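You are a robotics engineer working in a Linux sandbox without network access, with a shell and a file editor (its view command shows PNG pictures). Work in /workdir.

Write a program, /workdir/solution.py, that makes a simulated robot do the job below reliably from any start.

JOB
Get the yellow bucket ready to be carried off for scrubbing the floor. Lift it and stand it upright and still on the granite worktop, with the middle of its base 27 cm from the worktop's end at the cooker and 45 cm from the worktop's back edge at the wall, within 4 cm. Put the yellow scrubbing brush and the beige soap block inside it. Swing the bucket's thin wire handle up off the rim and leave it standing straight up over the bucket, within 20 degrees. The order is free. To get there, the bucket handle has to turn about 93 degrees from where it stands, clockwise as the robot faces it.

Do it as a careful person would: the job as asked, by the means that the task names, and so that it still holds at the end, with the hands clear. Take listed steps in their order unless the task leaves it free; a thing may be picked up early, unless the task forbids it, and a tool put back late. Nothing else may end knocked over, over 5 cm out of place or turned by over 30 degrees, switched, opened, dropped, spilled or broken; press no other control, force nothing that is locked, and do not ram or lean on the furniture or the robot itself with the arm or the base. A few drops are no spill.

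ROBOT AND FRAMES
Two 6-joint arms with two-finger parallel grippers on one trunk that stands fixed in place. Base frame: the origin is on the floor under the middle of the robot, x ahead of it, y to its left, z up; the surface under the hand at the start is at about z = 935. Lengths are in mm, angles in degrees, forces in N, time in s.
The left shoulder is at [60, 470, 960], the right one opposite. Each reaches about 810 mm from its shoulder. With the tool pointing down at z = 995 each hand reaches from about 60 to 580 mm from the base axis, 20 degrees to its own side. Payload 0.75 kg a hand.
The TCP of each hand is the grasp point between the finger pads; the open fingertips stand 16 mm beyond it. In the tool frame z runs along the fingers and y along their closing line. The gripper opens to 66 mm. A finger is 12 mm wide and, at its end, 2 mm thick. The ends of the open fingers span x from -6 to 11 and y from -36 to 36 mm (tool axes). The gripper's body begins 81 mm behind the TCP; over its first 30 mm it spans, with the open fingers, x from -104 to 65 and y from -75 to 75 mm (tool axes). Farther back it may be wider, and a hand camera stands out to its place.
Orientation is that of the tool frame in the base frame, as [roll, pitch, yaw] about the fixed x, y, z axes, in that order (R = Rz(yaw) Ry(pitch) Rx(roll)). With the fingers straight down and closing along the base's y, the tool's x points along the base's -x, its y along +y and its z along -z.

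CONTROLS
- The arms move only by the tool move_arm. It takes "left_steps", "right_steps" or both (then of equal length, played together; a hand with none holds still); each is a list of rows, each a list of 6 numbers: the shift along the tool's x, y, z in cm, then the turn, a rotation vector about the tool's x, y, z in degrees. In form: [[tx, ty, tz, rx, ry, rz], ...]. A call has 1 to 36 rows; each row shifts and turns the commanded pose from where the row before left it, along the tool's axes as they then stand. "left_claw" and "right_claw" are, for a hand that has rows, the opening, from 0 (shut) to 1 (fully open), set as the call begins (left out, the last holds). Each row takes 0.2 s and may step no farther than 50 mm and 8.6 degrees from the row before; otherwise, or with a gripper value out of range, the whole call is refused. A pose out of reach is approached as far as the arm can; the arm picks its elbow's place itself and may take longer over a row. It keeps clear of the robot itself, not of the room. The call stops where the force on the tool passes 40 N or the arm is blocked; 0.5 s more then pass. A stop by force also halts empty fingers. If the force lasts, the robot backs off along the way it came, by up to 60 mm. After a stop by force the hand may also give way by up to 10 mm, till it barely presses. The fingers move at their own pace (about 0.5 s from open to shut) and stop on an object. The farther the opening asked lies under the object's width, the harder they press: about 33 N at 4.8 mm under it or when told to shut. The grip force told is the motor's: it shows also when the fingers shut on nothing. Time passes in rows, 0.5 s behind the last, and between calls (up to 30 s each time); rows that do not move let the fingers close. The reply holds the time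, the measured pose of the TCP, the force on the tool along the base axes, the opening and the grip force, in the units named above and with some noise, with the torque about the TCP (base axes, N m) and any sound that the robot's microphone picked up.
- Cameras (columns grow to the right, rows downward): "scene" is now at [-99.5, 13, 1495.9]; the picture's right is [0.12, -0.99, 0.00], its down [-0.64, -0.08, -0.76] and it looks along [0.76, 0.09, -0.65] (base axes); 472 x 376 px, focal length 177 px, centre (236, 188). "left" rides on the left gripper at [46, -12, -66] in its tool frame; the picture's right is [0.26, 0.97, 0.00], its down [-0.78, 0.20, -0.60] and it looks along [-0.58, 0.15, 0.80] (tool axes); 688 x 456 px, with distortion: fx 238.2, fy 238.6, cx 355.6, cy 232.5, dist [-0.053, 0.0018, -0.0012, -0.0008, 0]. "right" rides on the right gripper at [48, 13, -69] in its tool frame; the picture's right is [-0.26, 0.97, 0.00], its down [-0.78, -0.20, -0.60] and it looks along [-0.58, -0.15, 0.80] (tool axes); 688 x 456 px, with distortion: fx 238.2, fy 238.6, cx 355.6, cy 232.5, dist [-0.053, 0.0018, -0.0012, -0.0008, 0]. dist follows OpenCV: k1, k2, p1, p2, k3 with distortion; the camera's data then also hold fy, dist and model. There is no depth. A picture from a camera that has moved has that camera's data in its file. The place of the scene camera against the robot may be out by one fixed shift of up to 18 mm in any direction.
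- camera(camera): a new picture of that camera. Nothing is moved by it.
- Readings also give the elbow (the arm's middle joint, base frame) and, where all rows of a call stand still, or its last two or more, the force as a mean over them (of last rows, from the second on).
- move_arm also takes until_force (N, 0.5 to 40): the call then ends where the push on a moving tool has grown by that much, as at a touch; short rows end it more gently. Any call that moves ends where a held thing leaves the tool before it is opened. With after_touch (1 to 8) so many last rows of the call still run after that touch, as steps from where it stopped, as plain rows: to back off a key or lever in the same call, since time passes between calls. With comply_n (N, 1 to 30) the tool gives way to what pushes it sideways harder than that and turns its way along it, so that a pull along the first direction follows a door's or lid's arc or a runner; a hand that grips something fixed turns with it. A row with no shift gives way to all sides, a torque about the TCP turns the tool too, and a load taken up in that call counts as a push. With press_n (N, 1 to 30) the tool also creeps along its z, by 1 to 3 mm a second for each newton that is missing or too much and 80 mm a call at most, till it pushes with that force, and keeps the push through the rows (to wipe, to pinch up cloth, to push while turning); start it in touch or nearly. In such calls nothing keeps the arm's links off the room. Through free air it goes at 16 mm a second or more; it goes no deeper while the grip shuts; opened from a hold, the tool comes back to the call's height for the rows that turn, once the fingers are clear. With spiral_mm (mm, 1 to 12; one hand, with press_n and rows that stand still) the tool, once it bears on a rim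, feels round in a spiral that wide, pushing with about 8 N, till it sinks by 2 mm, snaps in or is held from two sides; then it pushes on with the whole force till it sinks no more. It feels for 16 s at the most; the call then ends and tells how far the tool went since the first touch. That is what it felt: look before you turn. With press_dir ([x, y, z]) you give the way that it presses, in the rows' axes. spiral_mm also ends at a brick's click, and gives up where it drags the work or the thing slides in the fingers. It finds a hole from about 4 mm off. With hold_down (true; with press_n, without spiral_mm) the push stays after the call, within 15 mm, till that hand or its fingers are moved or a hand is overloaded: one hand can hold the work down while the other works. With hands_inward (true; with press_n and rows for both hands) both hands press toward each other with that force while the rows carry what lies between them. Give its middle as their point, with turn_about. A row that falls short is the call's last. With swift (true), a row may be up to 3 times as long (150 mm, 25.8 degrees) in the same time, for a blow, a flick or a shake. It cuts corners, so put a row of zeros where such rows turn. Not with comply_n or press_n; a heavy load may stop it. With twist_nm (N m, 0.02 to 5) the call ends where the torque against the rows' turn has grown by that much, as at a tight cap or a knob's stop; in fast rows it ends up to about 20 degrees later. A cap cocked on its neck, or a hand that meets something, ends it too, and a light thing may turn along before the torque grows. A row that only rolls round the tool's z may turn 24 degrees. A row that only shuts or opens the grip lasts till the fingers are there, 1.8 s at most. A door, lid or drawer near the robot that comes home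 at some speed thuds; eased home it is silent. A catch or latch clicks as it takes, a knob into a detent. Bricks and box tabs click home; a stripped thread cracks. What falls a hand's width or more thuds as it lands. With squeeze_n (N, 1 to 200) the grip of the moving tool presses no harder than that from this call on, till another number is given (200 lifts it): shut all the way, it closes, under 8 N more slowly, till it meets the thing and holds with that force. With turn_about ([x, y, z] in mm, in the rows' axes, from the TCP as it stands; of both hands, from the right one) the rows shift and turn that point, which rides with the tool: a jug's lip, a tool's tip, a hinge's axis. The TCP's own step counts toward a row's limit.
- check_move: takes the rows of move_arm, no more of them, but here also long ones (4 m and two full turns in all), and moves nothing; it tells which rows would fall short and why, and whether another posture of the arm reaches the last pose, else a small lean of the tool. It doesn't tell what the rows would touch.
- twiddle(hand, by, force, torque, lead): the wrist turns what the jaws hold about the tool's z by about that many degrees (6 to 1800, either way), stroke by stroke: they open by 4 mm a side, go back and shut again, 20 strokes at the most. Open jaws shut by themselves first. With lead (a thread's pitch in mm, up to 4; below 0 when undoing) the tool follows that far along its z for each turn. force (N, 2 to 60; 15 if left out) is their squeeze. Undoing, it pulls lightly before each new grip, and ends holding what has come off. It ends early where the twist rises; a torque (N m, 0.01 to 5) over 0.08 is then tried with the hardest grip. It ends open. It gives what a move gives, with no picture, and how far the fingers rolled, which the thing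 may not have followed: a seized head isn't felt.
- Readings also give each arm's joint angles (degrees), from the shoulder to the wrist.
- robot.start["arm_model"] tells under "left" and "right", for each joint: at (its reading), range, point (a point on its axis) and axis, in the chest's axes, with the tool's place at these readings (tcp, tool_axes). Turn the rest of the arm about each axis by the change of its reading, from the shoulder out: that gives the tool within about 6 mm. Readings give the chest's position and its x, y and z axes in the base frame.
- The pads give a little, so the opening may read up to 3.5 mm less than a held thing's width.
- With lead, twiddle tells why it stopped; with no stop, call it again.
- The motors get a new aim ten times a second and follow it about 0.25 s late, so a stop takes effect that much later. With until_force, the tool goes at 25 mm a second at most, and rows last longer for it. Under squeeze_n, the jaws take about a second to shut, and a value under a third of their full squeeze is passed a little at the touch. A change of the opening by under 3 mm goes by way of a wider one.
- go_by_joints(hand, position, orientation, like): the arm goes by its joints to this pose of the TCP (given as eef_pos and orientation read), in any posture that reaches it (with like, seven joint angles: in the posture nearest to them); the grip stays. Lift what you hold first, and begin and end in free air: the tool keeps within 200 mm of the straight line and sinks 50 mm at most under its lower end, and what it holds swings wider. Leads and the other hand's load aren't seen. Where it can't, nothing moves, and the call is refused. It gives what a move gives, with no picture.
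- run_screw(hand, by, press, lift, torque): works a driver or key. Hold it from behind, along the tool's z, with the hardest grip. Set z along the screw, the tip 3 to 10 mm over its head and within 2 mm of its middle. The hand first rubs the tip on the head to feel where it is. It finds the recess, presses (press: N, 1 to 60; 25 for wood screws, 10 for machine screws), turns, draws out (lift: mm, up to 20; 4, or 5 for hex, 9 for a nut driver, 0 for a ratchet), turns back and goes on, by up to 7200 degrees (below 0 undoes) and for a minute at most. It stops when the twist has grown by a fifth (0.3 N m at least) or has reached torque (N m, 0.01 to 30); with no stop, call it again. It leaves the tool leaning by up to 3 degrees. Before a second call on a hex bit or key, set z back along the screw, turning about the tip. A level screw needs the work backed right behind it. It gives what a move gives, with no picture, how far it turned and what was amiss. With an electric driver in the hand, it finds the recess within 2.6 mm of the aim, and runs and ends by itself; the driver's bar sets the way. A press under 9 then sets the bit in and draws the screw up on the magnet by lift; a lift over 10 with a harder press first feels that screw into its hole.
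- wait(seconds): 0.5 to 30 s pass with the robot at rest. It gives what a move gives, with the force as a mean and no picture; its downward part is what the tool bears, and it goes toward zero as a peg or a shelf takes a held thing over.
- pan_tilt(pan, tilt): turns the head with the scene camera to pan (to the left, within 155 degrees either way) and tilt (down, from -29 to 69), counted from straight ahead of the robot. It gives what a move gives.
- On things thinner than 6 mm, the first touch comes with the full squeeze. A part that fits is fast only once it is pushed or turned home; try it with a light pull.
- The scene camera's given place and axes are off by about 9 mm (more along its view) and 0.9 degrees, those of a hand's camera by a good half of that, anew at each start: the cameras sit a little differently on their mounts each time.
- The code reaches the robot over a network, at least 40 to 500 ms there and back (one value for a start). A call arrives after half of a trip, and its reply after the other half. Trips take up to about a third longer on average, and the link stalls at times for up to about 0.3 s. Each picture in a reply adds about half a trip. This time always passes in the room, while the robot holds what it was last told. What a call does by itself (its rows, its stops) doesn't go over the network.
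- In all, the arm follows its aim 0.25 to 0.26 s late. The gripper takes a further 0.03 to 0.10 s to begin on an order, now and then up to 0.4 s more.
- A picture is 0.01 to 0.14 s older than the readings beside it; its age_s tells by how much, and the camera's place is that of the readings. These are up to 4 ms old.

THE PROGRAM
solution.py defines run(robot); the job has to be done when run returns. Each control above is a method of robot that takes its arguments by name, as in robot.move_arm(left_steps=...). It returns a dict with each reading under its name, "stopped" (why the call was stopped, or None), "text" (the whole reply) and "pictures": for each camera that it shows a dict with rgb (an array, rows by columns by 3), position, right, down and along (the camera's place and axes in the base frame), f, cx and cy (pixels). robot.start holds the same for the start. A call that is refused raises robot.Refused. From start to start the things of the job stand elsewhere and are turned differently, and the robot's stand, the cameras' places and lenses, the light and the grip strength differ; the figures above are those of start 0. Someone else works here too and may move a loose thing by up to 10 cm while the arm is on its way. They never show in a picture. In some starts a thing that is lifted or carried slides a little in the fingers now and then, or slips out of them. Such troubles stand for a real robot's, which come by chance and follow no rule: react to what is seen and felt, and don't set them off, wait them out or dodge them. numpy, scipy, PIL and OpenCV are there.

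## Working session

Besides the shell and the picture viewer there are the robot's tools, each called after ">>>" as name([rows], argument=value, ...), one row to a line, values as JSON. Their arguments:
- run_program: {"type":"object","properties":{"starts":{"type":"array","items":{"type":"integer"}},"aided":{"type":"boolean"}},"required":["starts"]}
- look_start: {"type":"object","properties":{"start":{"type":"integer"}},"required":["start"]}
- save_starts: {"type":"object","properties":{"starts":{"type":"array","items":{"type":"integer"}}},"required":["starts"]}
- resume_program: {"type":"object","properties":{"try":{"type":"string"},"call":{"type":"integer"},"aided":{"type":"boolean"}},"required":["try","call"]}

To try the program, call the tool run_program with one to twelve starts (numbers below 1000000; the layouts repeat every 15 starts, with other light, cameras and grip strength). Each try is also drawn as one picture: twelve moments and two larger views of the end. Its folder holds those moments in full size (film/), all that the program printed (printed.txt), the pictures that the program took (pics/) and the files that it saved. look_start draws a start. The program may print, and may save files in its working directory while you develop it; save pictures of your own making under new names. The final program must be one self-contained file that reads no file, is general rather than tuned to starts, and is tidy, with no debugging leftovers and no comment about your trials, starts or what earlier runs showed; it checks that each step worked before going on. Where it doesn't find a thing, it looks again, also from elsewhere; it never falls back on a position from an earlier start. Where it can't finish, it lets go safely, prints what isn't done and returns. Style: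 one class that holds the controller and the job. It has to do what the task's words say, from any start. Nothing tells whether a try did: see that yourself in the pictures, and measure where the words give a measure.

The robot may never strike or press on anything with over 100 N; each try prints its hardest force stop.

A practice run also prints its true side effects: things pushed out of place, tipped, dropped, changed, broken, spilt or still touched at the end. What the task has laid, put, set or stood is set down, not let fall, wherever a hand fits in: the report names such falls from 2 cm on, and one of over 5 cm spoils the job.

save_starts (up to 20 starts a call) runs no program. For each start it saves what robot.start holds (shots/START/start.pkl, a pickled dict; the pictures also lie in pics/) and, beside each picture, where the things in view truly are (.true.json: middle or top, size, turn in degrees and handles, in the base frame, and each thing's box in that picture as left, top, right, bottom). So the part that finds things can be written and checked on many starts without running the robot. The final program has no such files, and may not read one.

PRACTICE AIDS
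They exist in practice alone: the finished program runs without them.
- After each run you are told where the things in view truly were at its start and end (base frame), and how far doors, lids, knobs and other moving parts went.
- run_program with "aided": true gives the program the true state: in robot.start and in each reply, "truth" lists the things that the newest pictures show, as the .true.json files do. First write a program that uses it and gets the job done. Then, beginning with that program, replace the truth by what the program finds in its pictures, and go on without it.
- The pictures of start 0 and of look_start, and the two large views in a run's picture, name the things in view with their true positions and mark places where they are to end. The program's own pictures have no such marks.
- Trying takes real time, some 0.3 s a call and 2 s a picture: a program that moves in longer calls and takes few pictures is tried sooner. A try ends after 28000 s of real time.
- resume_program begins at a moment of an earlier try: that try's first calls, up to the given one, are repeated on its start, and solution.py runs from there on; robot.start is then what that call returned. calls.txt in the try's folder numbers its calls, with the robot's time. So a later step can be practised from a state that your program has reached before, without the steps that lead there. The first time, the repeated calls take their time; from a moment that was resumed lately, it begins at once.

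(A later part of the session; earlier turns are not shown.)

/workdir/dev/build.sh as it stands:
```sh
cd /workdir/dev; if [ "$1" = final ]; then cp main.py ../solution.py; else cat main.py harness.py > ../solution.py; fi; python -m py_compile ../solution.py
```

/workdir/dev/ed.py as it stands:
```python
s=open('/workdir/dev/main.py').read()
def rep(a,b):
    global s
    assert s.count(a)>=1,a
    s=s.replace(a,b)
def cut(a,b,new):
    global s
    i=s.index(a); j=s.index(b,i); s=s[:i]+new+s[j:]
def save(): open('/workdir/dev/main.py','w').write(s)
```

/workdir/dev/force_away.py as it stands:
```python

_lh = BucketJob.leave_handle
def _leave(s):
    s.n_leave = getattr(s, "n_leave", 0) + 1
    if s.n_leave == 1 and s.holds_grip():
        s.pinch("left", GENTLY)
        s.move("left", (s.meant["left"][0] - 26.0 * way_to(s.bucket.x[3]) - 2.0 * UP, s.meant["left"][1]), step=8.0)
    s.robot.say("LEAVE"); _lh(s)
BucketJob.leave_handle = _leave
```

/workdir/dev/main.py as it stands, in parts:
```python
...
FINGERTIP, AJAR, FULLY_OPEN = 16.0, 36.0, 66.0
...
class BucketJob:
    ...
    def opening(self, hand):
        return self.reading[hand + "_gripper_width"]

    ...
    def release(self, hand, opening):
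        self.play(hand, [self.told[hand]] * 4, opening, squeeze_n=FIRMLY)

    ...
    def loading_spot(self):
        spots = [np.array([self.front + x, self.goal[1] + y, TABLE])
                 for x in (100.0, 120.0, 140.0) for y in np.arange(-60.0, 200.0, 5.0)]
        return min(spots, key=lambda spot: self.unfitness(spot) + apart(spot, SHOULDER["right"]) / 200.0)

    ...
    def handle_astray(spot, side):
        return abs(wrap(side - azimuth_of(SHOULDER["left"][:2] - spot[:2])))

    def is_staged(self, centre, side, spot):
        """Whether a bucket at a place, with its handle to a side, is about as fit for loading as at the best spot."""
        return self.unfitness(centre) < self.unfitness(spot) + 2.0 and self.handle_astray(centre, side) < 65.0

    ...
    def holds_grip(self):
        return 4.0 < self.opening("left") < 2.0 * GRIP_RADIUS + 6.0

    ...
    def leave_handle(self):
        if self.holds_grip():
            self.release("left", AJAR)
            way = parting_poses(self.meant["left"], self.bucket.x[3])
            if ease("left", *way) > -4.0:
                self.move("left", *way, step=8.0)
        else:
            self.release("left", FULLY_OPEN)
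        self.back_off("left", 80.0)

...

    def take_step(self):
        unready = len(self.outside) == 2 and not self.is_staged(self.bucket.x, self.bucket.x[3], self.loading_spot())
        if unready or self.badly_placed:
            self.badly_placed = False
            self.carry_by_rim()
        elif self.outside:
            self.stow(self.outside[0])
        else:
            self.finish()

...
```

```bash
cd /workdir/dev && python - <<'EOF'
exec(open('ed.py').read())
rep('''        if self.holds_grip():
            self.release("left", AJAR)''','''        if self.opening("left") < AJAR:
            self.release("left", AJAR)''')
cut("    def take_step(self):", "            self.badly_placed = False\n", '''    def stands_awkwardly(self):
        """Whether the empty bucket is not fit for loading, or the loaded one has its resting handle turned away."""
        centre, side = self.bucket.x[:3], self.bucket.x[3]
        if len(self.outside) == 2:
            return not self.is_staged(centre, side, self.loading_spot())
        return not self.outside and not self.handle_up and self.handle_astray(centre, side) > 72.0

    def take_step(self):
        if self.badly_placed or self.stands_awkwardly():
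''')
save()
EOF
awk 'length>120' main.py; sed -n '/def leave_handle/,$p' main.py; cat main.py harness.py force_away.py > ../solution.py; python -m py_compile ../solution.py
```

```text
    def leave_handle(self):
        if self.opening("left") < AJAR:
            self.release("left", AJAR)
            way = parting_poses(self.meant["left"], self.bucket.x[3])
            if ease("left", *way) > -4.0:
                self.move("left", *way, step=8.0)
        else:
            self.release("left", FULLY_OPEN)
        self.back_off("left", 80.0)

    def finish(self):
        """Raises the handle, brings the bucket to the goal by it, and leaves it standing."""
        style = self.plan_swing()
        try:
            if self.handle_up:
                self.retake_handle(style)
            else:
                self.hook_handle(style)
                self.stand_handle(style)
            self.follow_bucket()
            for _ in range(3):
                self.haul()
                if apart(self.surveyed, self.goal) < 0.35 * PLACE_TOLERANCE:
                    break
            self.relieve_handle()
        finally:
            self.leave_handle()

    # The job

    def undone(self, share):
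        """What is not done, judged with a share of the tolerance."""
        left = [f"the {thing.name} is not in the bucket" for thing in self.outside]
        if not self.handle_up:
            left.append("the handle does not stand upright")
        if self.goal is None or apart(self.surveyed, self.goal) > share * PLACE_TOLERANCE:
            left.append("the bucket is not at its place")
        if self.blind_steps:
            left.append("how the bucket and its handle stand now could not be seen")
        return left

    def stands_awkwardly(self):
        """Whether the empty bucket is not fit for loading, or the loaded one has its resting handle turned away."""
        centre, side = self.bucket.x[:3], self.bucket.x[3]
        if len(self.outside) == 2:
            return not self.is_staged(centre, side, self.loading_spot())
        return not self.outside and not self.handle_up and self.handle_astray(centre, side) > 72.0

    def take_step(self):
        if self.badly_placed or self.stands_awkwardly():
            self.badly_placed = False
            self.carry_by_rim()
        elif self.outside:
            self.stow(self.outside[0])
        else:
            self.finish()

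    def take_stock(self):
        """Empties the hand, takes the arms out of the head's view and surveys the worktop."""
        self.blind_steps += 1
        if self.held:
            self.clear_hand()
        self.go_home()
        self.survey()
        self.blind_steps = 0

    def work(self):
        self.look("scene")
        self.look("left")
        for steps_left in range(MOST_STEPS, -1, -1):
            try:
                self.take_stock()
                if not self.undone(0.6) or not steps_left:
                    break
                self.take_step()
                self.setbacks = 0
            except (RuntimeError, ValueError, cv2.error, self.robot.Refused) as trouble:
                print("Trying again:", trouble)
                self.setbacks += 1
                if self.blind_steps >= MOST_BLIND_STEPS:
                    break
        print("Not done: " + "; ".join(self.undone(1.0)) if self.undone(1.0) else "The bucket stands ready.")


def run(robot):
    BucketJob(robot).work()
```

>>> run_program(starts=[3046,3017,3051,3003], aided=true)

```text
start 3046: the program ran to its end; ended at 386 s after 164 calls; force stops 0; side effects: none; picture: runs/036_start3046/film.png
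truly, at the start (base frame, mm): bucket middle [543.0, -84.0, 1055.0], turned -90.0 degrees; far worktop top [460.0, 170.0, 949.0], turned -90.0 degrees; scrubbing brush middle [543.0, 310.0, 991.0], turned -1.0 degrees; soap block middle [385.0, 255.0, 968.0], turned -176.0 degrees; bucket handle middle [437.0, -85.0, 1139.0], turned to 93.0 degrees (shut 93.0, open -93.0); front left burner knob middle [268.0, -473.0, 832.0], turned to 0.0 degrees (shut 0.0, open 180.0); back left burner knob middle [268.0, -545.0, 832.0], turned to 0.0 degrees (shut 0.0, open 180.0); oven dial middle [268.0, -340.0, 832.0], turned to 0.0 degrees (shut 0.0, open 240.0); cooker glass lid middle [492.0, -675.0, 940.0], turned to -0.0 degrees (shut 0.0, open 90.0); middle burner knob middle [268.0, -618.0, 832.0], turned to 0.0 degrees (shut 0.0, open 180.0); coffee cup middle [692.0, 636.0, 1196.0], turned 71.0 degrees
truly, at the end (base frame, mm): bucket middle [447.0, 42.0, 1055.0], turned 9.0 degrees; far worktop top [460.0, 170.0, 949.0], turned -90.0 degrees; scrubbing brush middle [444.0, 45.0, 1032.0], turned 69.0 degrees; soap block middle [446.0, 36.0, 971.0], turned -109.0 degrees; bucket handle middle [449.0, 29.0, 1250.0], turned to 7.2 degrees (shut 93.0, open -93.0); front left burner knob middle [268.0, -473.0, 832.0], turned to 0.0 degrees (shut 0.0, open 180.0); back left burner knob middle [268.0, -545.0, 832.0], turned to 0.0 degrees (shut 0.0, open 180.0); oven dial middle [268.0, -340.0, 832.0], turned to 0.0 degrees (shut 0.0, open 240.0); cooker glass lid middle [492.0, -675.0, 940.0], turned to -0.0 degrees (shut 0.0, open 90.0); middle burner knob middle [268.0, -618.0, 832.0], turned to 0.0 degrees (shut 0.0, open 180.0); coffee cup middle [692.0, 636.0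, 1196.0], turned 71.0 degrees
truly, parts that move: bucket handle turns from 93 (shut) to -93 (open) degrees: 93 at the start, -93 to 93 on the way, 7.2 at the end; front left burner knob turns from 0 (shut) to 180 (open) degrees: 0 at the start, 0 to 0 on the way, 0 at the end; back left burner knob turns from 0 (shut) to 180 (open) degrees: 0 at the start, 0 to 0 on the way, 0 at the end; oven dial turns from 0 (shut) to 240 (open) degrees: 0 at the start, 0 to 0 on the way, 0 at the end; cooker glass lid turns from 0 (shut) to 90 (open) degrees: -0 at the start, -0 to -0 on the way, -0 at the end; middle burner knob turns from 0 (shut) to 180 (open) degrees: 0 at the start, 0 to 0 on the way, 0 at the end; top green drawer slides from 0 (shut) to 390 (open) mm: 0 at the start, 0 to 0 on the way, 0 at the end
floor 253 [ 40. 116.]
floor 271 [ 63. 537.]
Trying again: the left hand cannot reach there
The bucket stands ready.
 B[447,42,1055]y9t0 S[446,36,971]y-109t0 R[444,45,1032]y69t0 H7

start 3017: the program ran to its end; ended at 453 s after 213 calls; force stops 0; side effects: none; picture: runs/036_start3017/film.png
truly, at the start (base frame, mm): bucket middle [523.0, -45.0, 1055.0], turned -74.0 degrees; far worktop top [510.0, 170.0, 949.0], turned -90.0 degrees; scrubbing brush middle [579.0, 289.0, 991.0], turned -34.0 degrees; soap block middle [386.0, 355.0, 968.0], turned 180.0 degrees; bucket handle middle [421.0, -74.0, 1139.0], turned to 93.0 degrees (shut 93.0, open -93.0); front left burner knob middle [318.0, -473.0, 832.0], turned to 0.0 degrees (shut 0.0, open 180.0); back left burner knob middle [318.0, -545.0, 832.0], turned to 0.0 degrees (shut 0.0, open 180.0); oven dial middle [318.0, -340.0, 832.0], turned to 0.0 degrees (shut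 0.0, open 240.0); middle burner knob middle [318.0, -618.0, 832.0], turned to 0.0 degrees (shut 0.0, open 180.0); cooker glass lid middle [542.0, -675.0, 940.0], turned to -0.0 degrees (shut 0.0, open 90.0); oven light button middle [323.0, -750.0, 850.0], slid to -0.0 (shut 0.0, open 3.0)
truly, at the end (base frame, mm): bucket middle [500.0, 54.0, 1055.0], turned 16.0 degrees; far worktop top [510.0, 170.0, 949.0], turned -90.0 degrees; scrubbing brush middle [501.0, 58.0, 1032.0], turned 86.0 degrees; soap block middle [502.0, 45.0, 971.0], turned -99.0 degrees; bucket handle middle [501.0, 49.0, 1251.0], turned to 2.6 degrees (shut 93.0, open -93.0); front left burner knob middle [318.0, -473.0, 832.0], turned to 0.0 degrees (shut 0.0, open 180.0); back left burner knob middle [318.0, -545.0, 832.0], turned to 0.0 degrees (shut 0.0, open 180.0); oven dial middle [318.0, -340.0, 832.0], turned to 0.0 degrees (shut 0.0, open 240.0); middle burner knob middle [318.0, -618.0, 832.0], turned to 0.0 degrees (shut 0.0, open 180.0); cooker glass lid middle [542.0, -675.0, 940.0], turned to -0.0 degrees (shut 0.0, open 90.0); oven light button middle [323.0, -750.0, 850.0], slid to -0.0 (shut 0.0, open 3.0)
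truly, parts that move: bucket handle turns from 93 (shut) to -93 (open) degrees: 93 at the start, -93 to 93 on the way, 2.6 at the end; front left burner knob turns from 0 (shut) to 180 (open) degrees: 0 at the start, 0 to 0 on the way, 0 at the end; back left burner knob turns from 0 (shut) to 180 (open) degrees: 0 at the start, 0 to 0 on the way, 0 at the end; oven dial turns from 0 (shut) to 240 (open) degrees: 0 at the start, 0 to 0 on the way, 0 at the end; middle burner knob turns from 0 (shut) to 180 (open) degrees: 0 at the start, 0 to 0 on the way, 0 at the end; cooker glass lid turns from 0 (shut) to 90 (open) degrees: -0 at the start, -0 to -0 on the way, -0 at the end; oven light button slides from 0 (shut) to 3 (open) mm: -0 at the start, -0 to -0 on the way, -0 at the end; top green drawer slides from 0 (shut) to 390 (open) mm: 0 at the start, 0 to 0 on the way, 0 at the end
Trying again: the bucket has been moved
floor 306 [ 30. 108.]
floor 305 [ 59. 513.]
The bucket stands ready.
 B[500,54,1055]y16t0 S[502,45,971]y-99t0 R[501,58,1032]y86t0 H3

start 3051: the program ran to its end; ended at 331 s after 171 calls; force stops 0; side effects: none; picture: runs/036_start3051/film.png
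truly, at the start (base frame, mm): bucket middle [502.0, -136.0, 1055.0], turned 80.0 degrees; far worktop top [460.0, 120.0, 949.0], turned -90.0 degrees; scrubbing brush middle [571.0, 310.0, 991.0], turned -116.0 degrees; soap block middle [419.0, 319.0, 968.0], turned -143.0 degrees; front left burner knob middle [268.0, -523.0, 832.0], turned to 0.0 degrees (shut 0.0, open 180.0); oven dial middle [268.0, -390.0, 832.0], turned to 0.0 degrees (shut 0.0, open 240.0); back left burner knob middle [268.0, -595.0, 832.0], turned to 0.0 degrees (shut 0.0, open 180.0); middle burner knob middle [268.0, -668.0, 832.0], turned to 0.0 degrees (shut 0.0, open 180.0); cooker glass lid middle [492.0, -725.0, 940.0], turned to -0.0 degrees (shut 0.0, open 90.0); coffee cup middle [692.0, 586.0, 1196.0], turned 71.0 degrees; coffee cup middle [691.0, 619.0, 1051.0], turned 7.0 degrees; microwave time dial middle [621.0, 763.0, 1119.0], turned to -0.0 degrees (shut 0.0, open 330.0)
truly, at the end (base frame, mm): bucket middle [459.0, -4.0, 1055.0], turned 63.0 degrees; far worktop top [460.0, 120.0, 949.0], turned -90.0 degrees; scrubbing brush middle [461.0, 1.0, 1032.0], turned 3.0 degrees; soap block middle [458.0, -2.0, 971.0], turned 1.0 degrees; bucket handle middle [461.0, -5.0, 1251.0], turned to 1.1 degrees (shut 93.0, open -93.0); front left burner knob middle [268.0, -523.0, 832.0], turned to 0.0 degrees (shut 0.0, open 180.0); oven dial middle [268.0, -390.0, 832.0], turned to 0.0 degrees (shut 0.0, open 240.0); back left burner knob middle [268.0, -595.0, 832.0], turned to 0.0 degrees (shut 0.0, open 180.0); middle burner knob middle [268.0, -668.0, 832.0], turned to 0.0 degrees (shut 0.0, open 180.0); cooker glass lid middle [492.0, -725.0, 940.0], turned to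 -0.0 degrees (shut 0.0, open 90.0); coffee cup middle [692.0, 586.0, 1196.0], turned 71.0 degrees; coffee cup middle [691.0, 619.0, 1051.0], turned 7.0 degrees
truly, parts that move: front left burner knob turns from 0 (shut) to 180 (open) degrees: 0 at the start, 0 to 0 on the way, 0 at the end; oven dial turns from 0 (shut) to 240 (open) degrees: 0 at the start, 0 to 0 on the way, 0 at the end; back left burner knob turns from 0 (shut) to 180 (open) degrees: 0 at the start, 0 to 0 on the way, 0 at the end; middle burner knob turns from 0 (shut) to 180 (open) degrees: 0 at the start, 0 to 0 on the way, 0 at the end; cooker glass lid turns from 0 (shut) to 90 (open) degrees: -0 at the start, -0 to -0 on the way, -0 at the end; microwave time dial turns from 0 (shut) to 330 (open) degrees: -0 at the start, -0 to -0 on the way, -0 at the end; bucket handle turns from 93 (shut) to -93 (open) degrees: 93 at the start, -93 to 93 on the way, 1.1 at the end; top green drawer slides from 0 (shut) to 390 (open) mm: 0 at the start, 0 to 0 on the way, 0 at the end
Trying again: the bucket has been moved
floor 307 [ 36. 128.]
floor 300 [ 69. 547.]
The bucket stands ready.
 B[459,-4,1055]y63t0 S[458,-2,971]y1t0 R[461,1,1032]y3t0 H1

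start 3003: the program ran to its end; ended at 438 s after 204 calls; force stops 0; side effects: none; picture: runs/036_start3003/film.png
truly, at the start (base frame, mm): bucket middle [479.0, -122.0, 1055.0], turned 91.0 degrees; far worktop top [510.0, 170.0, 949.0], turned -90.0 degrees; scrubbing brush middle [527.0, 330.0, 991.0], turned -162.0 degrees; soap block middle [373.0, 265.0, 968.0], turned -164.0 degrees; front left burner knob middle [318.0, -473.0, 832.0], turned to 0.0 degrees (shut 0.0, open 180.0); back left burner knob middle [318.0, -545.0, 832.0], turned to 0.0 degrees (shut 0.0, open 180.0); oven dial middle [318.0, -340.0, 832.0], turned to 0.0 degrees (shut 0.0, open 240.0); middle burner knob middle [318.0, -618.0, 832.0], turned to 0.0 degrees (shut 0.0, open 180.0); cooker glass lid middle [542.0, -675.0, 940.0], turned to -0.0 degrees (shut 0.0, open 90.0); oven light button middle [323.0, -750.0, 850.0], slid to -0.0 (shut 0.0, open 3.0)
truly, at the end (base frame, mm): bucket middle [505.0, 46.0, 1055.0], turned 69.0 degrees; far worktop top [510.0, 170.0, 949.0], turned -90.0 degrees; scrubbing brush middle [508.0, 45.0, 1032.0], turned 4.0 degrees; soap block middle [499.0, 44.0, 971.0], turned 1.0 degrees; bucket handle middle [509.0, 45.0, 1251.0], turned to 2.6 degrees (shut 93.0, open -93.0); front left burner knob middle [318.0, -473.0, 832.0], turned to 0.0 degrees (shut 0.0, open 180.0); back left burner knob middle [318.0, -545.0, 832.0], turned to 0.0 degrees (shut 0.0, open 180.0); oven dial middle [318.0, -340.0, 832.0], turned to 0.0 degrees (shut 0.0, open 240.0); middle burner knob middle [318.0, -618.0, 832.0], turned to 0.0 degrees (shut 0.0, open 180.0); cooker glass lid middle [542.0, -675.0, 940.0], turned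 to -0.0 degrees (shut 0.0, open 90.0); oven light button middle [323.0, -750.0, 850.0], slid to -0.0 (shut 0.0, open 3.0)
truly, parts that move: front left burner knob turns from 0 (shut) to 180 (open) degrees: 0 at the start, 0 to 0 on the way, 0 at the end; back left burner knob turns from 0 (shut) to 180 (open) degrees: 0 at the start, 0 to 0 on the way, 0 at the end; oven dial turns from 0 (shut) to 240 (open) degrees: 0 at the start, 0 to 0 on the way, 0 at the end; middle burner knob turns from 0 (shut) to 180 (open) degrees: 0 at the start, 0 to 0 on the way, 0 at the end; cooker glass lid turns from 0 (shut) to 90 (open) degrees: -0 at the start, -0 to -0 on the way, -0 at the end; oven light button slides from 0 (shut) to 3 (open) mm: -0 at the start, -0 to -0 on the way, -0 at the end; bucket handle turns from 93 (shut) to -93 (open) degrees: 93 at the start, -93 to 93 on the way, 2.6 at the end; top green drawer slides from 0 (shut) to 390 (open) mm: 0 at the start, 0 to 0 on the way, 0 at the end
Trying again: the bucket has been moved
Trying again: stopped in row 5 (left hand): the held thing left the tool; the commanded pose is now the measured one
floor 354 [ 39. 156.]
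floor 340 [ 50. 443.]
Trying again: the left hand cannot reach there
The bucket stands ready.
 B[505,46,1055]y69t0 S[499,44,971]y1t0 R[508,45,1032]y4t0 H3
```

```bash
cd /workdir/runs && for r in 036_start3017 036_start3051 036_start3003; do echo == $r; grep -B4 -m1 "has been moved" $r/trace.txt | sed 's/ S\[[^ ]*//; s/ R\[[^ ]*//' | cut -c1-140; grep -m1 " B\[" $r/trace.txt | sed 's/ S\[[^ ]*//; s/ R\[[^ ]*//' | cut -c1-140; done; grep -B3 -A3 -m1 "left the tool" 036_start3003/trace.txt | cut -c1-190
```

```text
== 036_start3017
#19 l17 [493 206 1217] e=[1 1 2] w=56.1 B[470,110,1055]y-91t0
#20 fit bucket hand q0.74 err=[1 2 6] yaw -3 tilt [4 -5]
#21 l4 [493 205 1217] e=[1 0 2] w=56.1 B[466,156,1055]y-83t0
#22 l7 [455 232 1289] e=[-1 -1 1] w=56.1 
#22 TROUBLE in carry_by_rim: the bucket has been moved
#4 r36 [464 -163 1202] e=[-1 -13 -3] w=56.1 B[523,-45,1055]y-74t0 H93
== 036_start3051
#6 r4 [399 -75 1183] e=[-2 0 -1] w=55.9 B[450,-119,1055]y79t0
#7 fit bucket hand q0.60 err=[3 -2 1] yaw -4 tilt [-2 -1]
#8 r4 [400 -75 1182] e=[-1 0 -2] w=55.9 
#9 r7 [362 -100 1257] e=[-0 1 2] w=55.9 
#9 TROUBLE in carry_by_rim: the bucket has been moved
#4 r22 [376 -79 1219] e=[-0 2 4] w=55.9 B[498,-135,1055]y80t0
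== 036_start3003
#7 r2 [397 -48 1184] e=[-1 0 1] w=55.9 
#8 fit bucket hand q0.39 err=[-43 -22 -6] yaw -10 tilt [-3 0]
#9 r4 [397 -48 1185] e=[-1 0 1] w=55.9 
#10 r7 [360 -73 1261] e=[-1 1 3] w=55.9 
#10 TROUBLE in carry_by_rim: the bucket has been moved
#4 r23 [359 -63 1218] e=[-2 -0 4] w=55.9 B[479,-122,1055]y91t0
#52 l4 [365 265 974] e=[-1 -1 -0] w=65.5 
#53 fit soap hand q0.51 err=[-3 2 -1] yaw -1 tilt [-0 -2]
#54 l4 [366 266 973] e=[-0 -1 -1] w=52.3 
#55 l5 [367 265 1024] e=[1 -1 -0] w=0.0 stopped in row 5 (left hand): the held thing left the tool; the commanS[375,265,968]y-164t0
#55 TROUBLE in stow: stopped in row 5 (left hand): the held thing left the tool; the commanded pose is now the measured one
#55 clear_hand []
#56 l4 [367 265 1024] e=[0 -0 0] w=0.0 
```

```bash
cd /workdir/dev && cp main.py main_v11.py && bash build.sh final && cmp main.py ../solution.py && wc -l ../solution.py && (python -m pyflakes ../solution.py 2>&1 | head); grep -n "open(\|pickle\|truth\|import" ../solution.py; cat simx.py | head -30
```

```text
1343 ../solution.py
python3.13: No module named pyflakes
10:import contextlib
11:import itertools
12:import math
13:from types import SimpleNamespace
15:import cv2
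16:import numpy as np
17:from scipy.spatial.transform import Rotation
exec(open('dv2.py').read())
import io, contextlib, collections
START=pickle.load(open('../shots/0/start.pkl','rb'))
class R:
    start=START
    class Refused(Exception): pass
class J(BucketJob):
    def setup(s,seed):
        g=s.g=np.random.default_rng(seed); U=g.uniform
        s.corner=np.array([g.choice([235.,285.,335.,385.]),g.choice([-320.,-270.,-220.,-170.,-120.]),TABLE]); c=s.corner
        s.T={'bucket':np.r_[c+[U(95,260),U(80,195),0],U(-180,180),0,0]}
        while True:
            a=np.r_[c+[U(29,240),U(470,590),0],U(-180,180),0,0]; b=np.r_[c+[U(190,330),U(460,635),0],U(-180,180),0,0]
            if s.clear(a,b): break
        s.T['soap'],s.T['brush']=a,b
        s.truetilt={h:g.normal(0,3,2).clip(-7,7) for h in SHOULDER}; s.off=np.r_[g.normal(0,10,2),0]
        s.victim=g.choice(['bucket','soap','brush','none']); s.when=g.integers(0,3) if s.victim=='bucket' else 0
        s.log=[]; s.w=66; s.mingap=99; s.nstep=0
    def clear(s,a,b):
        pts=lambda x,l:np.array([x[:3]+way_to(x[3])*t for t in np.linspace(-l,l,7)])
        return np.linalg.norm(pts(a,20)[:,None]-pts(b,55),axis=2).min()>75
    def look(s,c): pass
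    def play(s,hand,aims,opening=None,**k): s.told[hand]=aims[-1]
    def settle(s,*a): pass
    def pose(s,hand): return s.meant[hand] if hasattr(s,"meant") else BucketJob.pose(s,hand)
    def seen(s,n): return s.T[n]+np.r_[s.off+s.head_shift,0,0,0]
    def find_bucket(s,v): return s.seen('bucket')[:3]
    def vote(s,w): s.votes=-(wrap(AROUND-s.T['bucket'][3])/w)**2
    def take_in(s,v):
        s.surveyed=s.find_bucket(v); s.vote(8); s.bucket.x=np.r_[s.surveyed,s.T['bucket'][3],0,0]
```

```bash
cd /workdir/dev && export OMP_NUM_THREADS=1 && time timeout 550 python sim.py 0 60 2>&1 | cut -c1-260 | head -30
```

```text
ok 60 of 60 steps [(4, 16), (5, 26), (6, 13), (7, 4), (8, 1)]
real	2m2.626s
user	3m39.744s
sys	0m0.215s
```

>>> run_program(starts=[4508,4509,4510,4511,4512,4513,4514,4515])

```text
start 4508: the program ran to its end; ended at 268 s after 137 calls; force stops 0; side effects: none; picture: runs/037_start4508/film.png
truly, at the start (base frame, mm): bucket middle [490.0, -62.0, 1055.0], turned 75.0 degrees; far worktop top [510.0, 170.0, 949.0], turned -90.0 degrees; scrubbing brush middle [631.0, 372.0, 991.0], turned -77.0 degrees; soap block middle [429.0, 298.0, 968.0], turned 18.0 degrees; front left burner knob middle [318.0, -473.0, 832.0], turned to 0.0 degrees (shut 0.0, open 180.0); back left burner knob middle [318.0, -545.0, 832.0], turned to 0.0 degrees (shut 0.0, open 180.0); oven dial middle [318.0, -340.0, 832.0], turned to 0.0 degrees (shut 0.0, open 240.0); middle burner knob middle [318.0, -618.0, 832.0], turned to 0.0 degrees (shut 0.0, open 180.0); cooker glass lid middle [542.0, -675.0, 940.0], turned to -0.0 degrees (shut 0.0, open 90.0); oven light button middle [323.0, -750.0, 850.0], slid to -0.0 (shut 0.0, open 3.0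)
truly, at the end (base frame, mm): bucket middle [507.0, 40.0, 1055.0], turned -159.0 degrees; far worktop top [510.0, 170.0, 949.0], turned -90.0 degrees; scrubbing brush middle [513.0, 49.0, 1032.0], turned -42.0 degrees; soap block middle [506.0, 47.0, 971.0], turned 137.0 degrees; bucket handle middle [507.0, 39.0, 1251.0], turned to -0.9 degrees (shut 93.0, open -93.0); front left burner knob middle [318.0, -473.0, 832.0], turned to 0.0 degrees (shut 0.0, open 180.0); back left burner knob middle [318.0, -545.0, 832.0], turned to 0.0 degrees (shut 0.0, open 180.0); oven dial middle [318.0, -340.0, 832.0], turned to 0.0 degrees (shut 0.0, open 240.0); middle burner knob middle [318.0, -618.0, 832.0], turned to 0.0 degrees (shut 0.0, open 180.0); cooker glass lid middle [542.0, -675.0, 940.0], turned to -0.0 degrees (shut 0.0, open 90.0); oven light button middle [323.0, -750.0, 850.0], slid to -0.0 (shut 0.0, open 3.0)
truly, parts that move: front left burner knob turns from 0 (shut) to 180 (open) degrees: 0 at the start, 0 to 0 on the way, 0 at the end; back left burner knob turns from 0 (shut) to 180 (open) degrees: 0 at the start, 0 to 0 on the way, 0 at the end; oven dial turns from 0 (shut) to 240 (open) degrees: 0 at the start, 0 to 0 on the way, 0 at the end; middle burner knob turns from 0 (shut) to 180 (open) degrees: 0 at the start, 0 to 0 on the way, 0 at the end; cooker glass lid turns from 0 (shut) to 90 (open) degrees: -0 at the start, -0 to -0 on the way, -0 at the end; oven light button slides from 0 (shut) to 3 (open) mm: -0 at the start, -0 to -0 on the way, -0 at the end; bucket handle turns from 93 (shut) to -93 (open) degrees: 93 at the start, -3.2 to 93 on the way, -0.9 at the end; top green drawer slides from 0 (shut) to 390 (open) mm: 0 at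 the start, 0 to 0 on the way, 0 at the end
Trying again: stopped in row 5 (left hand): the held thing left the tool; the commanded pose is now the measured one
The bucket stands ready.

start 4509: the program ran to its end; ended at 211 s after 111 calls; force stops 0; side effects: none; picture: runs/037_start4509/film.png
truly, at the start (base frame, mm): bucket middle [464.0, -80.0, 1055.0], turned -8.0 degrees; far worktop top [510.0, 170.0, 949.0], turned -90.0 degrees; scrubbing brush middle [660.0, 317.0, 991.0], turned -172.0 degrees; soap block middle [441.0, 295.0, 968.0], turned -79.0 degrees; bucket handle middle [449.0, -185.0, 1139.0], turned to 93.0 degrees (shut 93.0, open -93.0); front left burner knob middle [318.0, -473.0, 832.0], turned to 0.0 degrees (shut 0.0, open 180.0); back left burner knob middle [318.0, -545.0, 832.0], turned to 0.0 degrees (shut 0.0, open 180.0); oven dial middle [318.0, -340.0, 832.0], turned to 0.0 degrees (shut 0.0, open 240.0); middle burner knob middle [318.0, -618.0, 832.0], turned to 0.0 degrees (shut 0.0, open 180.0); cooker glass lid middle [542.0, -675.0, 940.0], turned to -0.0 degrees (shut 0.0, open 90.0); oven light button middle [323.0, -750.0, 850.0], slid to -0.0 (shut 0.0, open 3.0)
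truly, at the end (base frame, mm): bucket middle [504.0, 51.0, 1055.0], turned -124.0 degrees; far worktop top [510.0, 170.0, 949.0], turned -90.0 degrees; scrubbing brush middle [500.0, 50.0, 1032.0], turned 134.0 degrees; soap block middle [499.0, 54.0, 971.0], turned -46.0 degrees; bucket handle middle [503.0, 51.0, 1251.0], turned to 0.4 degrees (shut 93.0, open -93.0); front left burner knob middle [318.0, -473.0, 832.0], turned to 0.0 degrees (shut 0.0, open 180.0); back left burner knob middle [318.0, -545.0, 832.0], turned to 0.0 degrees (shut 0.0, open 180.0); oven dial middle [318.0, -340.0, 832.0], turned to 0.0 degrees (shut 0.0, open 240.0); middle burner knob middle [318.0, -618.0, 832.0], turned to 0.0 degrees (shut 0.0, open 180.0); cooker glass lid middle [542.0, -675.0, 940.0], turned to -0.0 degrees (shut 0.0, open 90.0); oven light button middle [323.0, -750.0, 850.0], slid to -0.0 (shut 0.0, open 3.0)
truly, parts that move: bucket handle turns from 93 (shut) to -93 (open) degrees: 93 at the start, 0.2 to 93 on the way, 0.4 at the end; front left burner knob turns from 0 (shut) to 180 (open) degrees: 0 at the start, 0 to 0 on the way, 0 at the end; back left burner knob turns from 0 (shut) to 180 (open) degrees: 0 at the start, 0 to 0 on the way, 0 at the end; oven dial turns from 0 (shut) to 240 (open) degrees: 0 at the start, 0 to 0 on the way, 0 at the end; middle burner knob turns from 0 (shut) to 180 (open) degrees: 0 at the start, 0 to 0 on the way, 0 at the end; cooker glass lid turns from 0 (shut) to 90 (open) degrees: -0 at the start, -0 to -0 on the way, -0 at the end; oven light button slides from 0 (shut) to 3 (open) mm: -0 at the start, -0 to -0 on the way, -0 at the end; top green drawer slides from 0 (shut) to 390 (open) mm: 0 at the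 start, 0 to 0 on the way, 0 at the end
The bucket stands ready.

start 4510: the program ran to its end; ended at 181 s after 99 calls; force stops 0; side effects: none; picture: runs/037_start4510/film.png
truly, at the start (base frame, mm): bucket middle [479.0, -55.0, 1055.0], turned -160.0 degrees; far worktop top [460.0, 170.0, 949.0], turned -90.0 degrees; scrubbing brush middle [607.0, 391.0, 991.0], turned -151.0 degrees; soap block middle [371.0, 259.0, 968.0], turned -159.0 degrees; bucket handle middle [442.0, 45.0, 1139.0], turned to 93.0 degrees (shut 93.0, open -93.0); front left burner knob middle [268.0, -473.0, 832.0], turned to 0.0 degrees (shut 0.0, open 180.0); back left burner knob middle [268.0, -545.0, 832.0], turned to 0.0 degrees (shut 0.0, open 180.0); oven dial middle [268.0, -340.0, 832.0], turned to 0.0 degrees (shut 0.0, open 240.0); cooker glass lid middle [492.0, -675.0, 940.0], turned to -0.0 degrees (shut 0.0, open 90.0); middle burner knob middle [268.0, -618.0, 832.0], turned to 0.0 degrees (shut 0.0, open 180.0); coffee cup middle [692.0, 636.0, 1196.0], turned 71.0 degrees
truly, at the end (base frame, mm): bucket middle [455.0, 41.0, 1055.0], turned -165.0 degrees; far worktop top [460.0, 170.0, 949.0], turned -90.0 degrees; scrubbing brush middle [453.0, 46.0, 1032.0], turned 132.0 degrees; bucket handle middle [457.0, 37.0, 1251.0], turned to -2.7 degrees (shut 93.0, open -93.0); front left burner knob middle [268.0, -473.0, 832.0], turned to 0.0 degrees (shut 0.0, open 180.0); back left burner knob middle [268.0, -545.0, 832.0], turned to 0.0 degrees (shut 0.0, open 180.0); oven dial middle [268.0, -340.0, 832.0], turned to 0.0 degrees (shut 0.0, open 240.0); cooker glass lid middle [492.0, -675.0, 940.0], turned to -0.0 degrees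 (shut 0.0, open 90.0); middle burner knob middle [268.0, -618.0, 832.0], turned to 0.0 degrees (shut 0.0, open 180.0); coffee cup middle [692.0, 636.0, 1196.0], turned 71.0 degrees
truly, parts that move: bucket handle turns from 93 (shut) to -93 (open) degrees: 93 at the start, -3.5 to 93 on the way, -2.7 at the end; front left burner knob turns from 0 (shut) to 180 (open) degrees: 0 at the start, 0 to 0 on the way, 0 at the end; back left burner knob turns from 0 (shut) to 180 (open) degrees: 0 at the start, 0 to 0 on the way, 0 at the end; oven dial turns from 0 (shut) to 240 (open) degrees: 0 at the start, 0 to 0 on the way, 0 at the end; cooker glass lid turns from 0 (shut) to 90 (open) degrees: -0 at the start, -0 to -0 on the way, -0 at the end; middle burner knob turns from 0 (shut) to 180 (open) degrees: 0 at the start, 0 to 0 on the way, 0 at the end; top green drawer slides from 0 (shut) to 390 (open) mm: 0 at the start, 0 to 0 on the way, 0 at the end
The bucket stands ready.

start 4511: the program ran to its end; ended at 277 s after 141 calls; force stops 0; side effects: none; picture: runs/037_start4511/film.png
truly, at the start (base frame, mm): bucket middle [510.0, -76.0, 1055.0], turned -89.0 degrees; far worktop top [460.0, 120.0, 949.0], turned -90.0 degrees; scrubbing brush middle [528.0, 191.0, 991.0], turned 164.0 degrees; soap block middle [523.0, 306.0, 968.0], turned -146.0 degrees; bucket handle middle [404.0, -78.0, 1139.0], turned to 93.0 degrees (shut 93.0, open -93.0); front left burner knob middle [268.0, -523.0, 832.0], turned to 0.0 degrees (shut 0.0, open 180.0); oven dial middle [268.0, -390.0, 832.0], turned to 0.0 degrees (shut 0.0, open 240.0); back left burner knob middle [268.0, -595.0, 832.0], turned to 0.0 degrees (shut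 0.0, open 180.0); middle burner knob middle [268.0, -668.0, 832.0], turned to 0.0 degrees (shut 0.0, open 180.0); cooker glass lid middle [492.0, -725.0, 940.0], turned to -0.0 degrees (shut 0.0, open 90.0); coffee cup middle [692.0, 586.0, 1196.0], turned 71.0 degrees; coffee cup middle [691.0, 619.0, 1051.0], turned 7.0 degrees; microwave time dial middle [621.0, 763.0, 1119.0], turned to -0.0 degrees (shut 0.0, open 330.0)
truly, at the end (base frame, mm): bucket middle [460.0, -6.0, 1055.0], turned -124.0 degrees; far worktop top [460.0, 120.0, 949.0], turned -90.0 degrees; scrubbing brush middle [453.0, -4.0, 1032.0], turned 128.0 degrees; bucket handle middle [461.0, -7.0, 1251.0], turned to -0.8 degrees (shut 93.0, open -93.0); front left burner knob middle [268.0, -523.0, 832.0], turned to 0.0 degrees (shut 0.0, open 180.0); oven dial middle [268.0, -390.0, 832.0], turned to 0.0 degrees (shut 0.0, open 240.0); back left burner knob middle [268.0, -595.0, 832.0], turned to 0.0 degrees (shut 0.0, open 180.0); middle burner knob middle [268.0, -668.0, 832.0], turned to 0.0 degrees (shut 0.0, open 180.0); cooker glass lid middle [492.0, -725.0, 940.0], turned to -0.0 degrees (shut 0.0, open 90.0); coffee cup middle [692.0, 586.0, 1196.0], turned 71.0 degrees; coffee cup middle [691.0, 619.0, 1051.0], turned 7.0 degrees; microwave time dial middle [621.0, 763.0, 1119.0], turned to -0.0 degrees (shut 0.0, open 330.0); microwave stop button middle [602.0, 776.0, 1054.0], slid to -0.0 (shut 0.0, open 3.0)
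truly, parts that move: bucket handle turns from 93 (shut) to -93 (open) degrees: 93 at the start, -4.5 to 93 on the way, -0.8 at the end; front left burner knob turns from 0 (shut) to 180 (open) degrees: 0 at the start, 0 to 0 on the way, 0 at the end; oven dial turns from 0 (shut) to 240 (open) degrees: 0 at the start, 0 to 0 on the way, 0 at the end; back left burner knob turns from 0 (shut) to 180 (open) degrees: 0 at the start, 0 to 0 on the way, 0 at the end; middle burner knob turns from 0 (shut) to 180 (open) degrees: 0 at the start, 0 to 0 on the way, 0 at the end; cooker glass lid turns from 0 (shut) to 90 (open) degrees: -0 at the start, -0 to -0 on the way, -0 at the end; microwave time dial turns from 0 (shut) to 330 (open) degrees: -0 at the start, -0 to -0 on the way, -0 at the end; microwave stop button slides from 0 (shut) to 3 (open) mm: -0 at the start, -0 to -0 on the way, -0 at the end
Trying again: the bucket has been moved
The bucket stands ready.

start 4512: the program ran to its end; ended at 262 s after 117 calls; force stops 0; side effects: none; picture: runs/037_start4512/film.png
truly, at the start (base frame, mm): bucket middle [476.0, -78.0, 1055.0], turned 8.0 degrees; far worktop top [460.0, 220.0, 949.0], turned -90.0 degrees; scrubbing brush middle [520.0, 409.0, 991.0], turned 161.0 degrees; soap block middle [331.0, 386.0, 968.0], turned -42.0 degrees; bucket handle middle [491.0, -183.0, 1139.0], turned to 93.0 degrees (shut 93.0, open -93.0); cooker glass lid middle [492.0, -625.0, 940.0], turned to -0.0 degrees (shut 0.0, open 90.0); back left burner knob middle [268.0, -495.0, 832.0], turned to 0.0 degrees (shut 0.0, open 180.0); front left burner knob middle [268.0, -423.0, 832.0], turned to 0.0 degrees (shut 0.0, open 180.0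); middle burner knob middle [268.0, -568.0, 832.0], turned to 0.0 degrees (shut 0.0, open 180.0); oven dial middle [268.0, -290.0, 832.0], turned to 0.0 degrees (shut 0.0, open 240.0); coffee cup middle [692.0, 686.0, 1196.0], turned 71.0 degrees
truly, at the end (base frame, mm): bucket middle [456.0, 101.0, 1055.0], turned -104.0 degrees; far worktop top [460.0, 220.0, 949.0], turned -90.0 degrees; scrubbing brush middle [449.0, 102.0, 1032.0], turned 134.0 degrees; bucket handle middle [460.0, 100.0, 1251.0], turned to -1.9 degrees (shut 93.0, open -93.0); back left burner knob middle [268.0, -495.0, 832.0], turned to 0.0 degrees (shut 0.0, open 180.0); cooker glass lid middle [492.0, -625.0, 940.0], turned to -0.0 degrees (shut 0.0, open 90.0); front left burner knob middle [268.0, -423.0, 832.0], turned to 0.0 degrees (shut 0.0, open 180.0); middle burner knob middle [268.0, -568.0, 832.0], turned to 0.0 degrees (shut 0.0, open 180.0); oven dial middle [268.0, -290.0, 832.0], turned to 0.0 degrees (shut 0.0, open 240.0); coffee cup middle [692.0, 686.0, 1196.0], turned 71.0 degrees
truly, parts that move: bucket handle turns from 93 (shut) to -93 (open) degrees: 93 at the start, -2.7 to 93 on the way, -1.9 at the end; cooker glass lid turns from 0 (shut) to 90 (open) degrees: -0 at the start, -0 to -0 on the way, -0 at the end; back left burner knob turns from 0 (shut) to 180 (open) degrees: 0 at the start, 0 to 0 on the way, 0 at the end; front left burner knob turns from 0 (shut) to 180 (open) degrees: 0 at the start, 0 to 0 on the way, 0 at the end; middle burner knob turns from 0 (shut) to 180 (open) degrees: 0 at the start, 0 to 0 on the way, 0 at the end; oven dial turns from 0 (shut) to 240 (open) degrees: 0 at the start, 0 to 0 on the way, 0 at the end; top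 green drawer slides from 0 (shut) to 390 (open) mm: 0 at the start, 0 to 0 on the way, 0 at the end
The bucket stands ready.

start 4513: the program ran to its end; ended at 176 s after 102 calls; force stops 0; side effects: none; picture: runs/037_start4513/film.png
truly, at the start (base frame, mm): bucket middle [479.0, -114.0, 1055.0], turned -171.0 degrees; far worktop top [460.0, 170.0, 949.0], turned -90.0 degrees; scrubbing brush middle [491.0, 363.0, 991.0], turned 79.0 degrees; soap block middle [335.0, 333.0, 968.0], turned -179.0 degrees; bucket handle middle [462.0, -9.0, 1139.0], turned to 93.0 degrees (shut 93.0, open -93.0); front left burner knob middle [268.0, -473.0, 832.0], turned to 0.0 degrees (shut 0.0, open 180.0); back left burner knob middle [268.0, -545.0, 832.0], turned to 0.0 degrees (shut 0.0, open 180.0); oven dial middle [268.0, -340.0, 832.0], turned to 0.0 degrees (shut 0.0, open 240.0); cooker glass lid middle [492.0, -675.0, 940.0], turned to -0.0 degrees (shut 0.0, open 90.0); middle burner knob middle [268.0, -618.0, 832.0], turned to 0.0 degrees (shut 0.0, open 180.0); coffee cup middle [692.0, 636.0, 1196.0], turned 71.0 degrees
truly, at the end (base frame, mm): bucket middle [452.0, 47.0, 1055.0], turned 177.0 degrees; far worktop top [460.0, 170.0, 949.0], turned -90.0 degrees; scrubbing brush middle [453.0, 52.0, 1032.0], turned -48.0 degrees; soap block middle [446.0, 51.0, 971.0], turned 132.0 degrees; bucket handle middle [452.0, 43.0, 1251.0], turned to -1.8 degrees (shut 93.0, open -93.0); front left burner knob middle [268.0, -473.0, 832.0], turned to 0.0 degrees (shut 0.0, open 180.0); back left burner knob middle [268.0, -545.0, 832.0], turned to 0.0 degrees (shut 0.0, open 180.0); oven dial middle [268.0, -340.0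, 832.0], turned to 0.0 degrees (shut 0.0, open 240.0); cooker glass lid middle [492.0, -675.0, 940.0], turned to -0.0 degrees (shut 0.0, open 90.0); middle burner knob middle [268.0, -618.0, 832.0], turned to 0.0 degrees (shut 0.0, open 180.0); coffee cup middle [692.0, 636.0, 1196.0], turned 71.0 degrees
truly, parts that move: bucket handle turns from 93 (shut) to -93 (open) degrees: 93 at the start, -2 to 93 on the way, -1.8 at the end; front left burner knob turns from 0 (shut) to 180 (open) degrees: 0 at the start, 0 to 0 on the way, 0 at the end; back left burner knob turns from 0 (shut) to 180 (open) degrees: 0 at the start, 0 to 0 on the way, 0 at the end; oven dial turns from 0 (shut) to 240 (open) degrees: 0 at the start, 0 to 0 on the way, 0 at the end; cooker glass lid turns from 0 (shut) to 90 (open) degrees: -0 at the start, -0 to -0 on the way, -0 at the end; middle burner knob turns from 0 (shut) to 180 (open) degrees: 0 at the start, 0 to 0 on the way, 0 at the end; top green drawer slides from 0 (shut) to 390 (open) mm: 0 at the start, 0 to 0 on the way, 0 at the end
The bucket stands ready.

start 4514: the program ran to its end; ended at 249 s after 110 calls; force stops 0; side effects: none; picture: runs/037_start4514/film.png
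truly, at the start (base frame, mm): bucket middle [480.0, -69.0, 1055.0], turned 90.0 degrees; far worktop top [510.0, 220.0, 949.0], turned -90.0 degrees; scrubbing brush middle [530.0, 324.0, 991.0], turned 20.0 degrees; soap block middle [392.0, 309.0, 968.0], turned 84.0 degrees; back left burner knob middle [318.0, -495.0, 832.0], turned to 0.0 degrees (shut 0.0, open 180.0); front left burner knob middle [318.0, -423.0, 832.0], turned to 0.0 degrees (shut 0.0, open 180.0); middle burner knob middle [318.0, -568.0, 832.0], turned to 0.0 degrees (shut 0.0, open 180.0); cooker glass lid middle [542.0, -625.0, 940.0], turned to -0.0 degrees (shut 0.0, open 90.0); oven dial middle [318.0, -290.0, 832.0], turned to 0.0 degrees (shut 0.0, open 240.0); oven light button middle [323.0, -700.0, 850.0], slid to -0.0 (shut 0.0, open 3.0)
truly, at the end (base frame, mm): bucket middle [509.0, 98.0, 1055.0], turned -168.0 degrees; far worktop top [510.0, 220.0, 949.0], turned -90.0 degrees; scrubbing brush middle [505.0, 100.0, 1032.0], turned -42.0 degrees; soap block middle [501.0, 102.0, 971.0], turned 136.0 degrees; bucket handle middle [509.0, 97.0, 1251.0], turned to -0.2 degrees (shut 93.0, open -93.0); back left burner knob middle [318.0, -495.0, 832.0], turned to 0.0 degrees (shut 0.0, open 180.0); front left burner knob middle [318.0, -423.0, 832.0], turned to 0.0 degrees (shut 0.0, open 180.0); middle burner knob middle [318.0, -568.0, 832.0], turned to 0.0 degrees (shut 0.0, open 180.0); cooker glass lid middle [542.0, -625.0, 940.0], turned to -0.0 degrees (shut 0.0, open 90.0); oven dial middle [318.0, -290.0, 832.0], turned to 0.0 degrees (shut 0.0, open 240.0); oven light button middle [323.0, -700.0, 850.0], slid to -0.0 (shut 0.0, open 3.0)
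truly, parts that move: back left burner knob turns from 0 (shut) to 180 (open) degrees: 0 at the start, 0 to 0 on the way, 0 at the end; front left burner knob turns from 0 (shut) to 180 (open) degrees: 0 at the start, 0 to 0 on the way, 0 at the end; middle burner knob turns from 0 (shut) to 180 (open) degrees: 0 at the start, 0 to 0 on the way, 0 at the end; cooker glass lid turns from 0 (shut) to 90 (open) degrees: -0 at the start, -0 to -0 on the way, -0 at the end; oven dial turns from 0 (shut) to 240 (open) degrees: 0 at the start, 0 to 0 on the way, 0 at the end; oven light button slides from 0 (shut) to 3 (open) mm: -0 at the start, -0 to -0 on the way, -0 at the end; bucket handle turns from 93 (shut) to -93 (open) degrees: 93 at the start, -2.5 to 93 on the way, -0.2 at the end; top green drawer slides from 0 (shut) to 390 (open) mm: 0 at the start, 0 to 0 on the way, 0 at the end
The bucket stands ready.

start 4515: the program ran to its end; ended at 176 s after 96 calls; force stops 0; side effects: none; picture: runs/037_start4515/film.png
truly, at the start (base frame, mm): bucket middle [470.0, -140.0, 1055.0], turned 180.0 degrees; far worktop top [510.0, 170.0, 949.0], turned -90.0 degrees; scrubbing brush middle [575.0, 287.0, 991.0], turned 91.0 degrees; soap block middle [439.0, 344.0, 968.0], turned -25.0 degrees; bucket handle middle [470.0, -34.0, 1139.0], turned to 93.0 degrees (shut 93.0, open -93.0); front left burner knob middle [318.0, -473.0, 832.0], turned to 0.0 degrees (shut 0.0, open 180.0); back left burner knob middle [318.0, -545.0, 832.0], turned to 0.0 degrees (shut 0.0, open 180.0); oven dial middle [318.0, -340.0, 832.0], turned to 0.0 degrees (shut 0.0, open 240.0); middle burner knob middle [318.0, -618.0, 832.0], turned to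 0.0 degrees (shut 0.0, open 180.0); cooker glass lid middle [542.0, -675.0, 940.0], turned to -0.0 degrees (shut 0.0, open 90.0); oven light button middle [323.0, -750.0, 850.0], slid to -0.0 (shut 0.0, open 3.0)
truly, at the end (base frame, mm): bucket middle [504.0, 47.0, 1055.0], turned -157.0 degrees; far worktop top [510.0, 170.0, 949.0], turned -90.0 degrees; scrubbing brush middle [503.0, 51.0, 1032.0], turned 143.0 degrees; bucket handle middle [505.0, 44.0, 1251.0], turned to -1.6 degrees (shut 93.0, open -93.0); front left burner knob middle [318.0, -473.0, 832.0], turned to 0.0 degrees (shut 0.0, open 180.0); back left burner knob middle [318.0, -545.0, 832.0], turned to 0.0 degrees (shut 0.0, open 180.0); oven dial middle [318.0, -340.0, 832.0], turned to 0.0 degrees (shut 0.0, open 240.0); middle burner knob middle [318.0, -618.0, 832.0], turned to 0.0 degrees (shut 0.0, open 180.0); cooker glass lid middle [542.0, -675.0, 940.0], turned to -0.0 degrees (shut 0.0, open 90.0); oven light button middle [323.0, -750.0, 850.0], slid to -0.0 (shut 0.0, open 3.0)
truly, parts that move: bucket handle turns from 93 (shut) to -93 (open) degrees: 93 at the start, -4 to 93 on the way, -1.6 at the end; front left burner knob turns from 0 (shut) to 180 (open) degrees: 0 at the start, 0 to 0 on the way, 0 at the end; back left burner knob turns from 0 (shut) to 180 (open) degrees: 0 at the start, 0 to 0 on the way, 0 at the end; oven dial turns from 0 (shut) to 240 (open) degrees: 0 at the start, 0 to 0 on the way, 0 at the end; middle burner knob turns from 0 (shut) to 180 (open) degrees: 0 at the start, 0 to 0 on the way, 0 at the end; cooker glass lid turns from 0 (shut) to 90 (open) degrees: -0 at the start, -0 to -0 on the way, -0 at the end; oven light button slides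 from 0 (shut) to 3 (open) mm: -0 at the start, -0 to -0 on the way, -0 at the end; top green drawer slides from 0 (shut) to 390 (open) mm: 0 at the start, 0 to 0 on the way, 0 at the end
The bucket stands ready.
```

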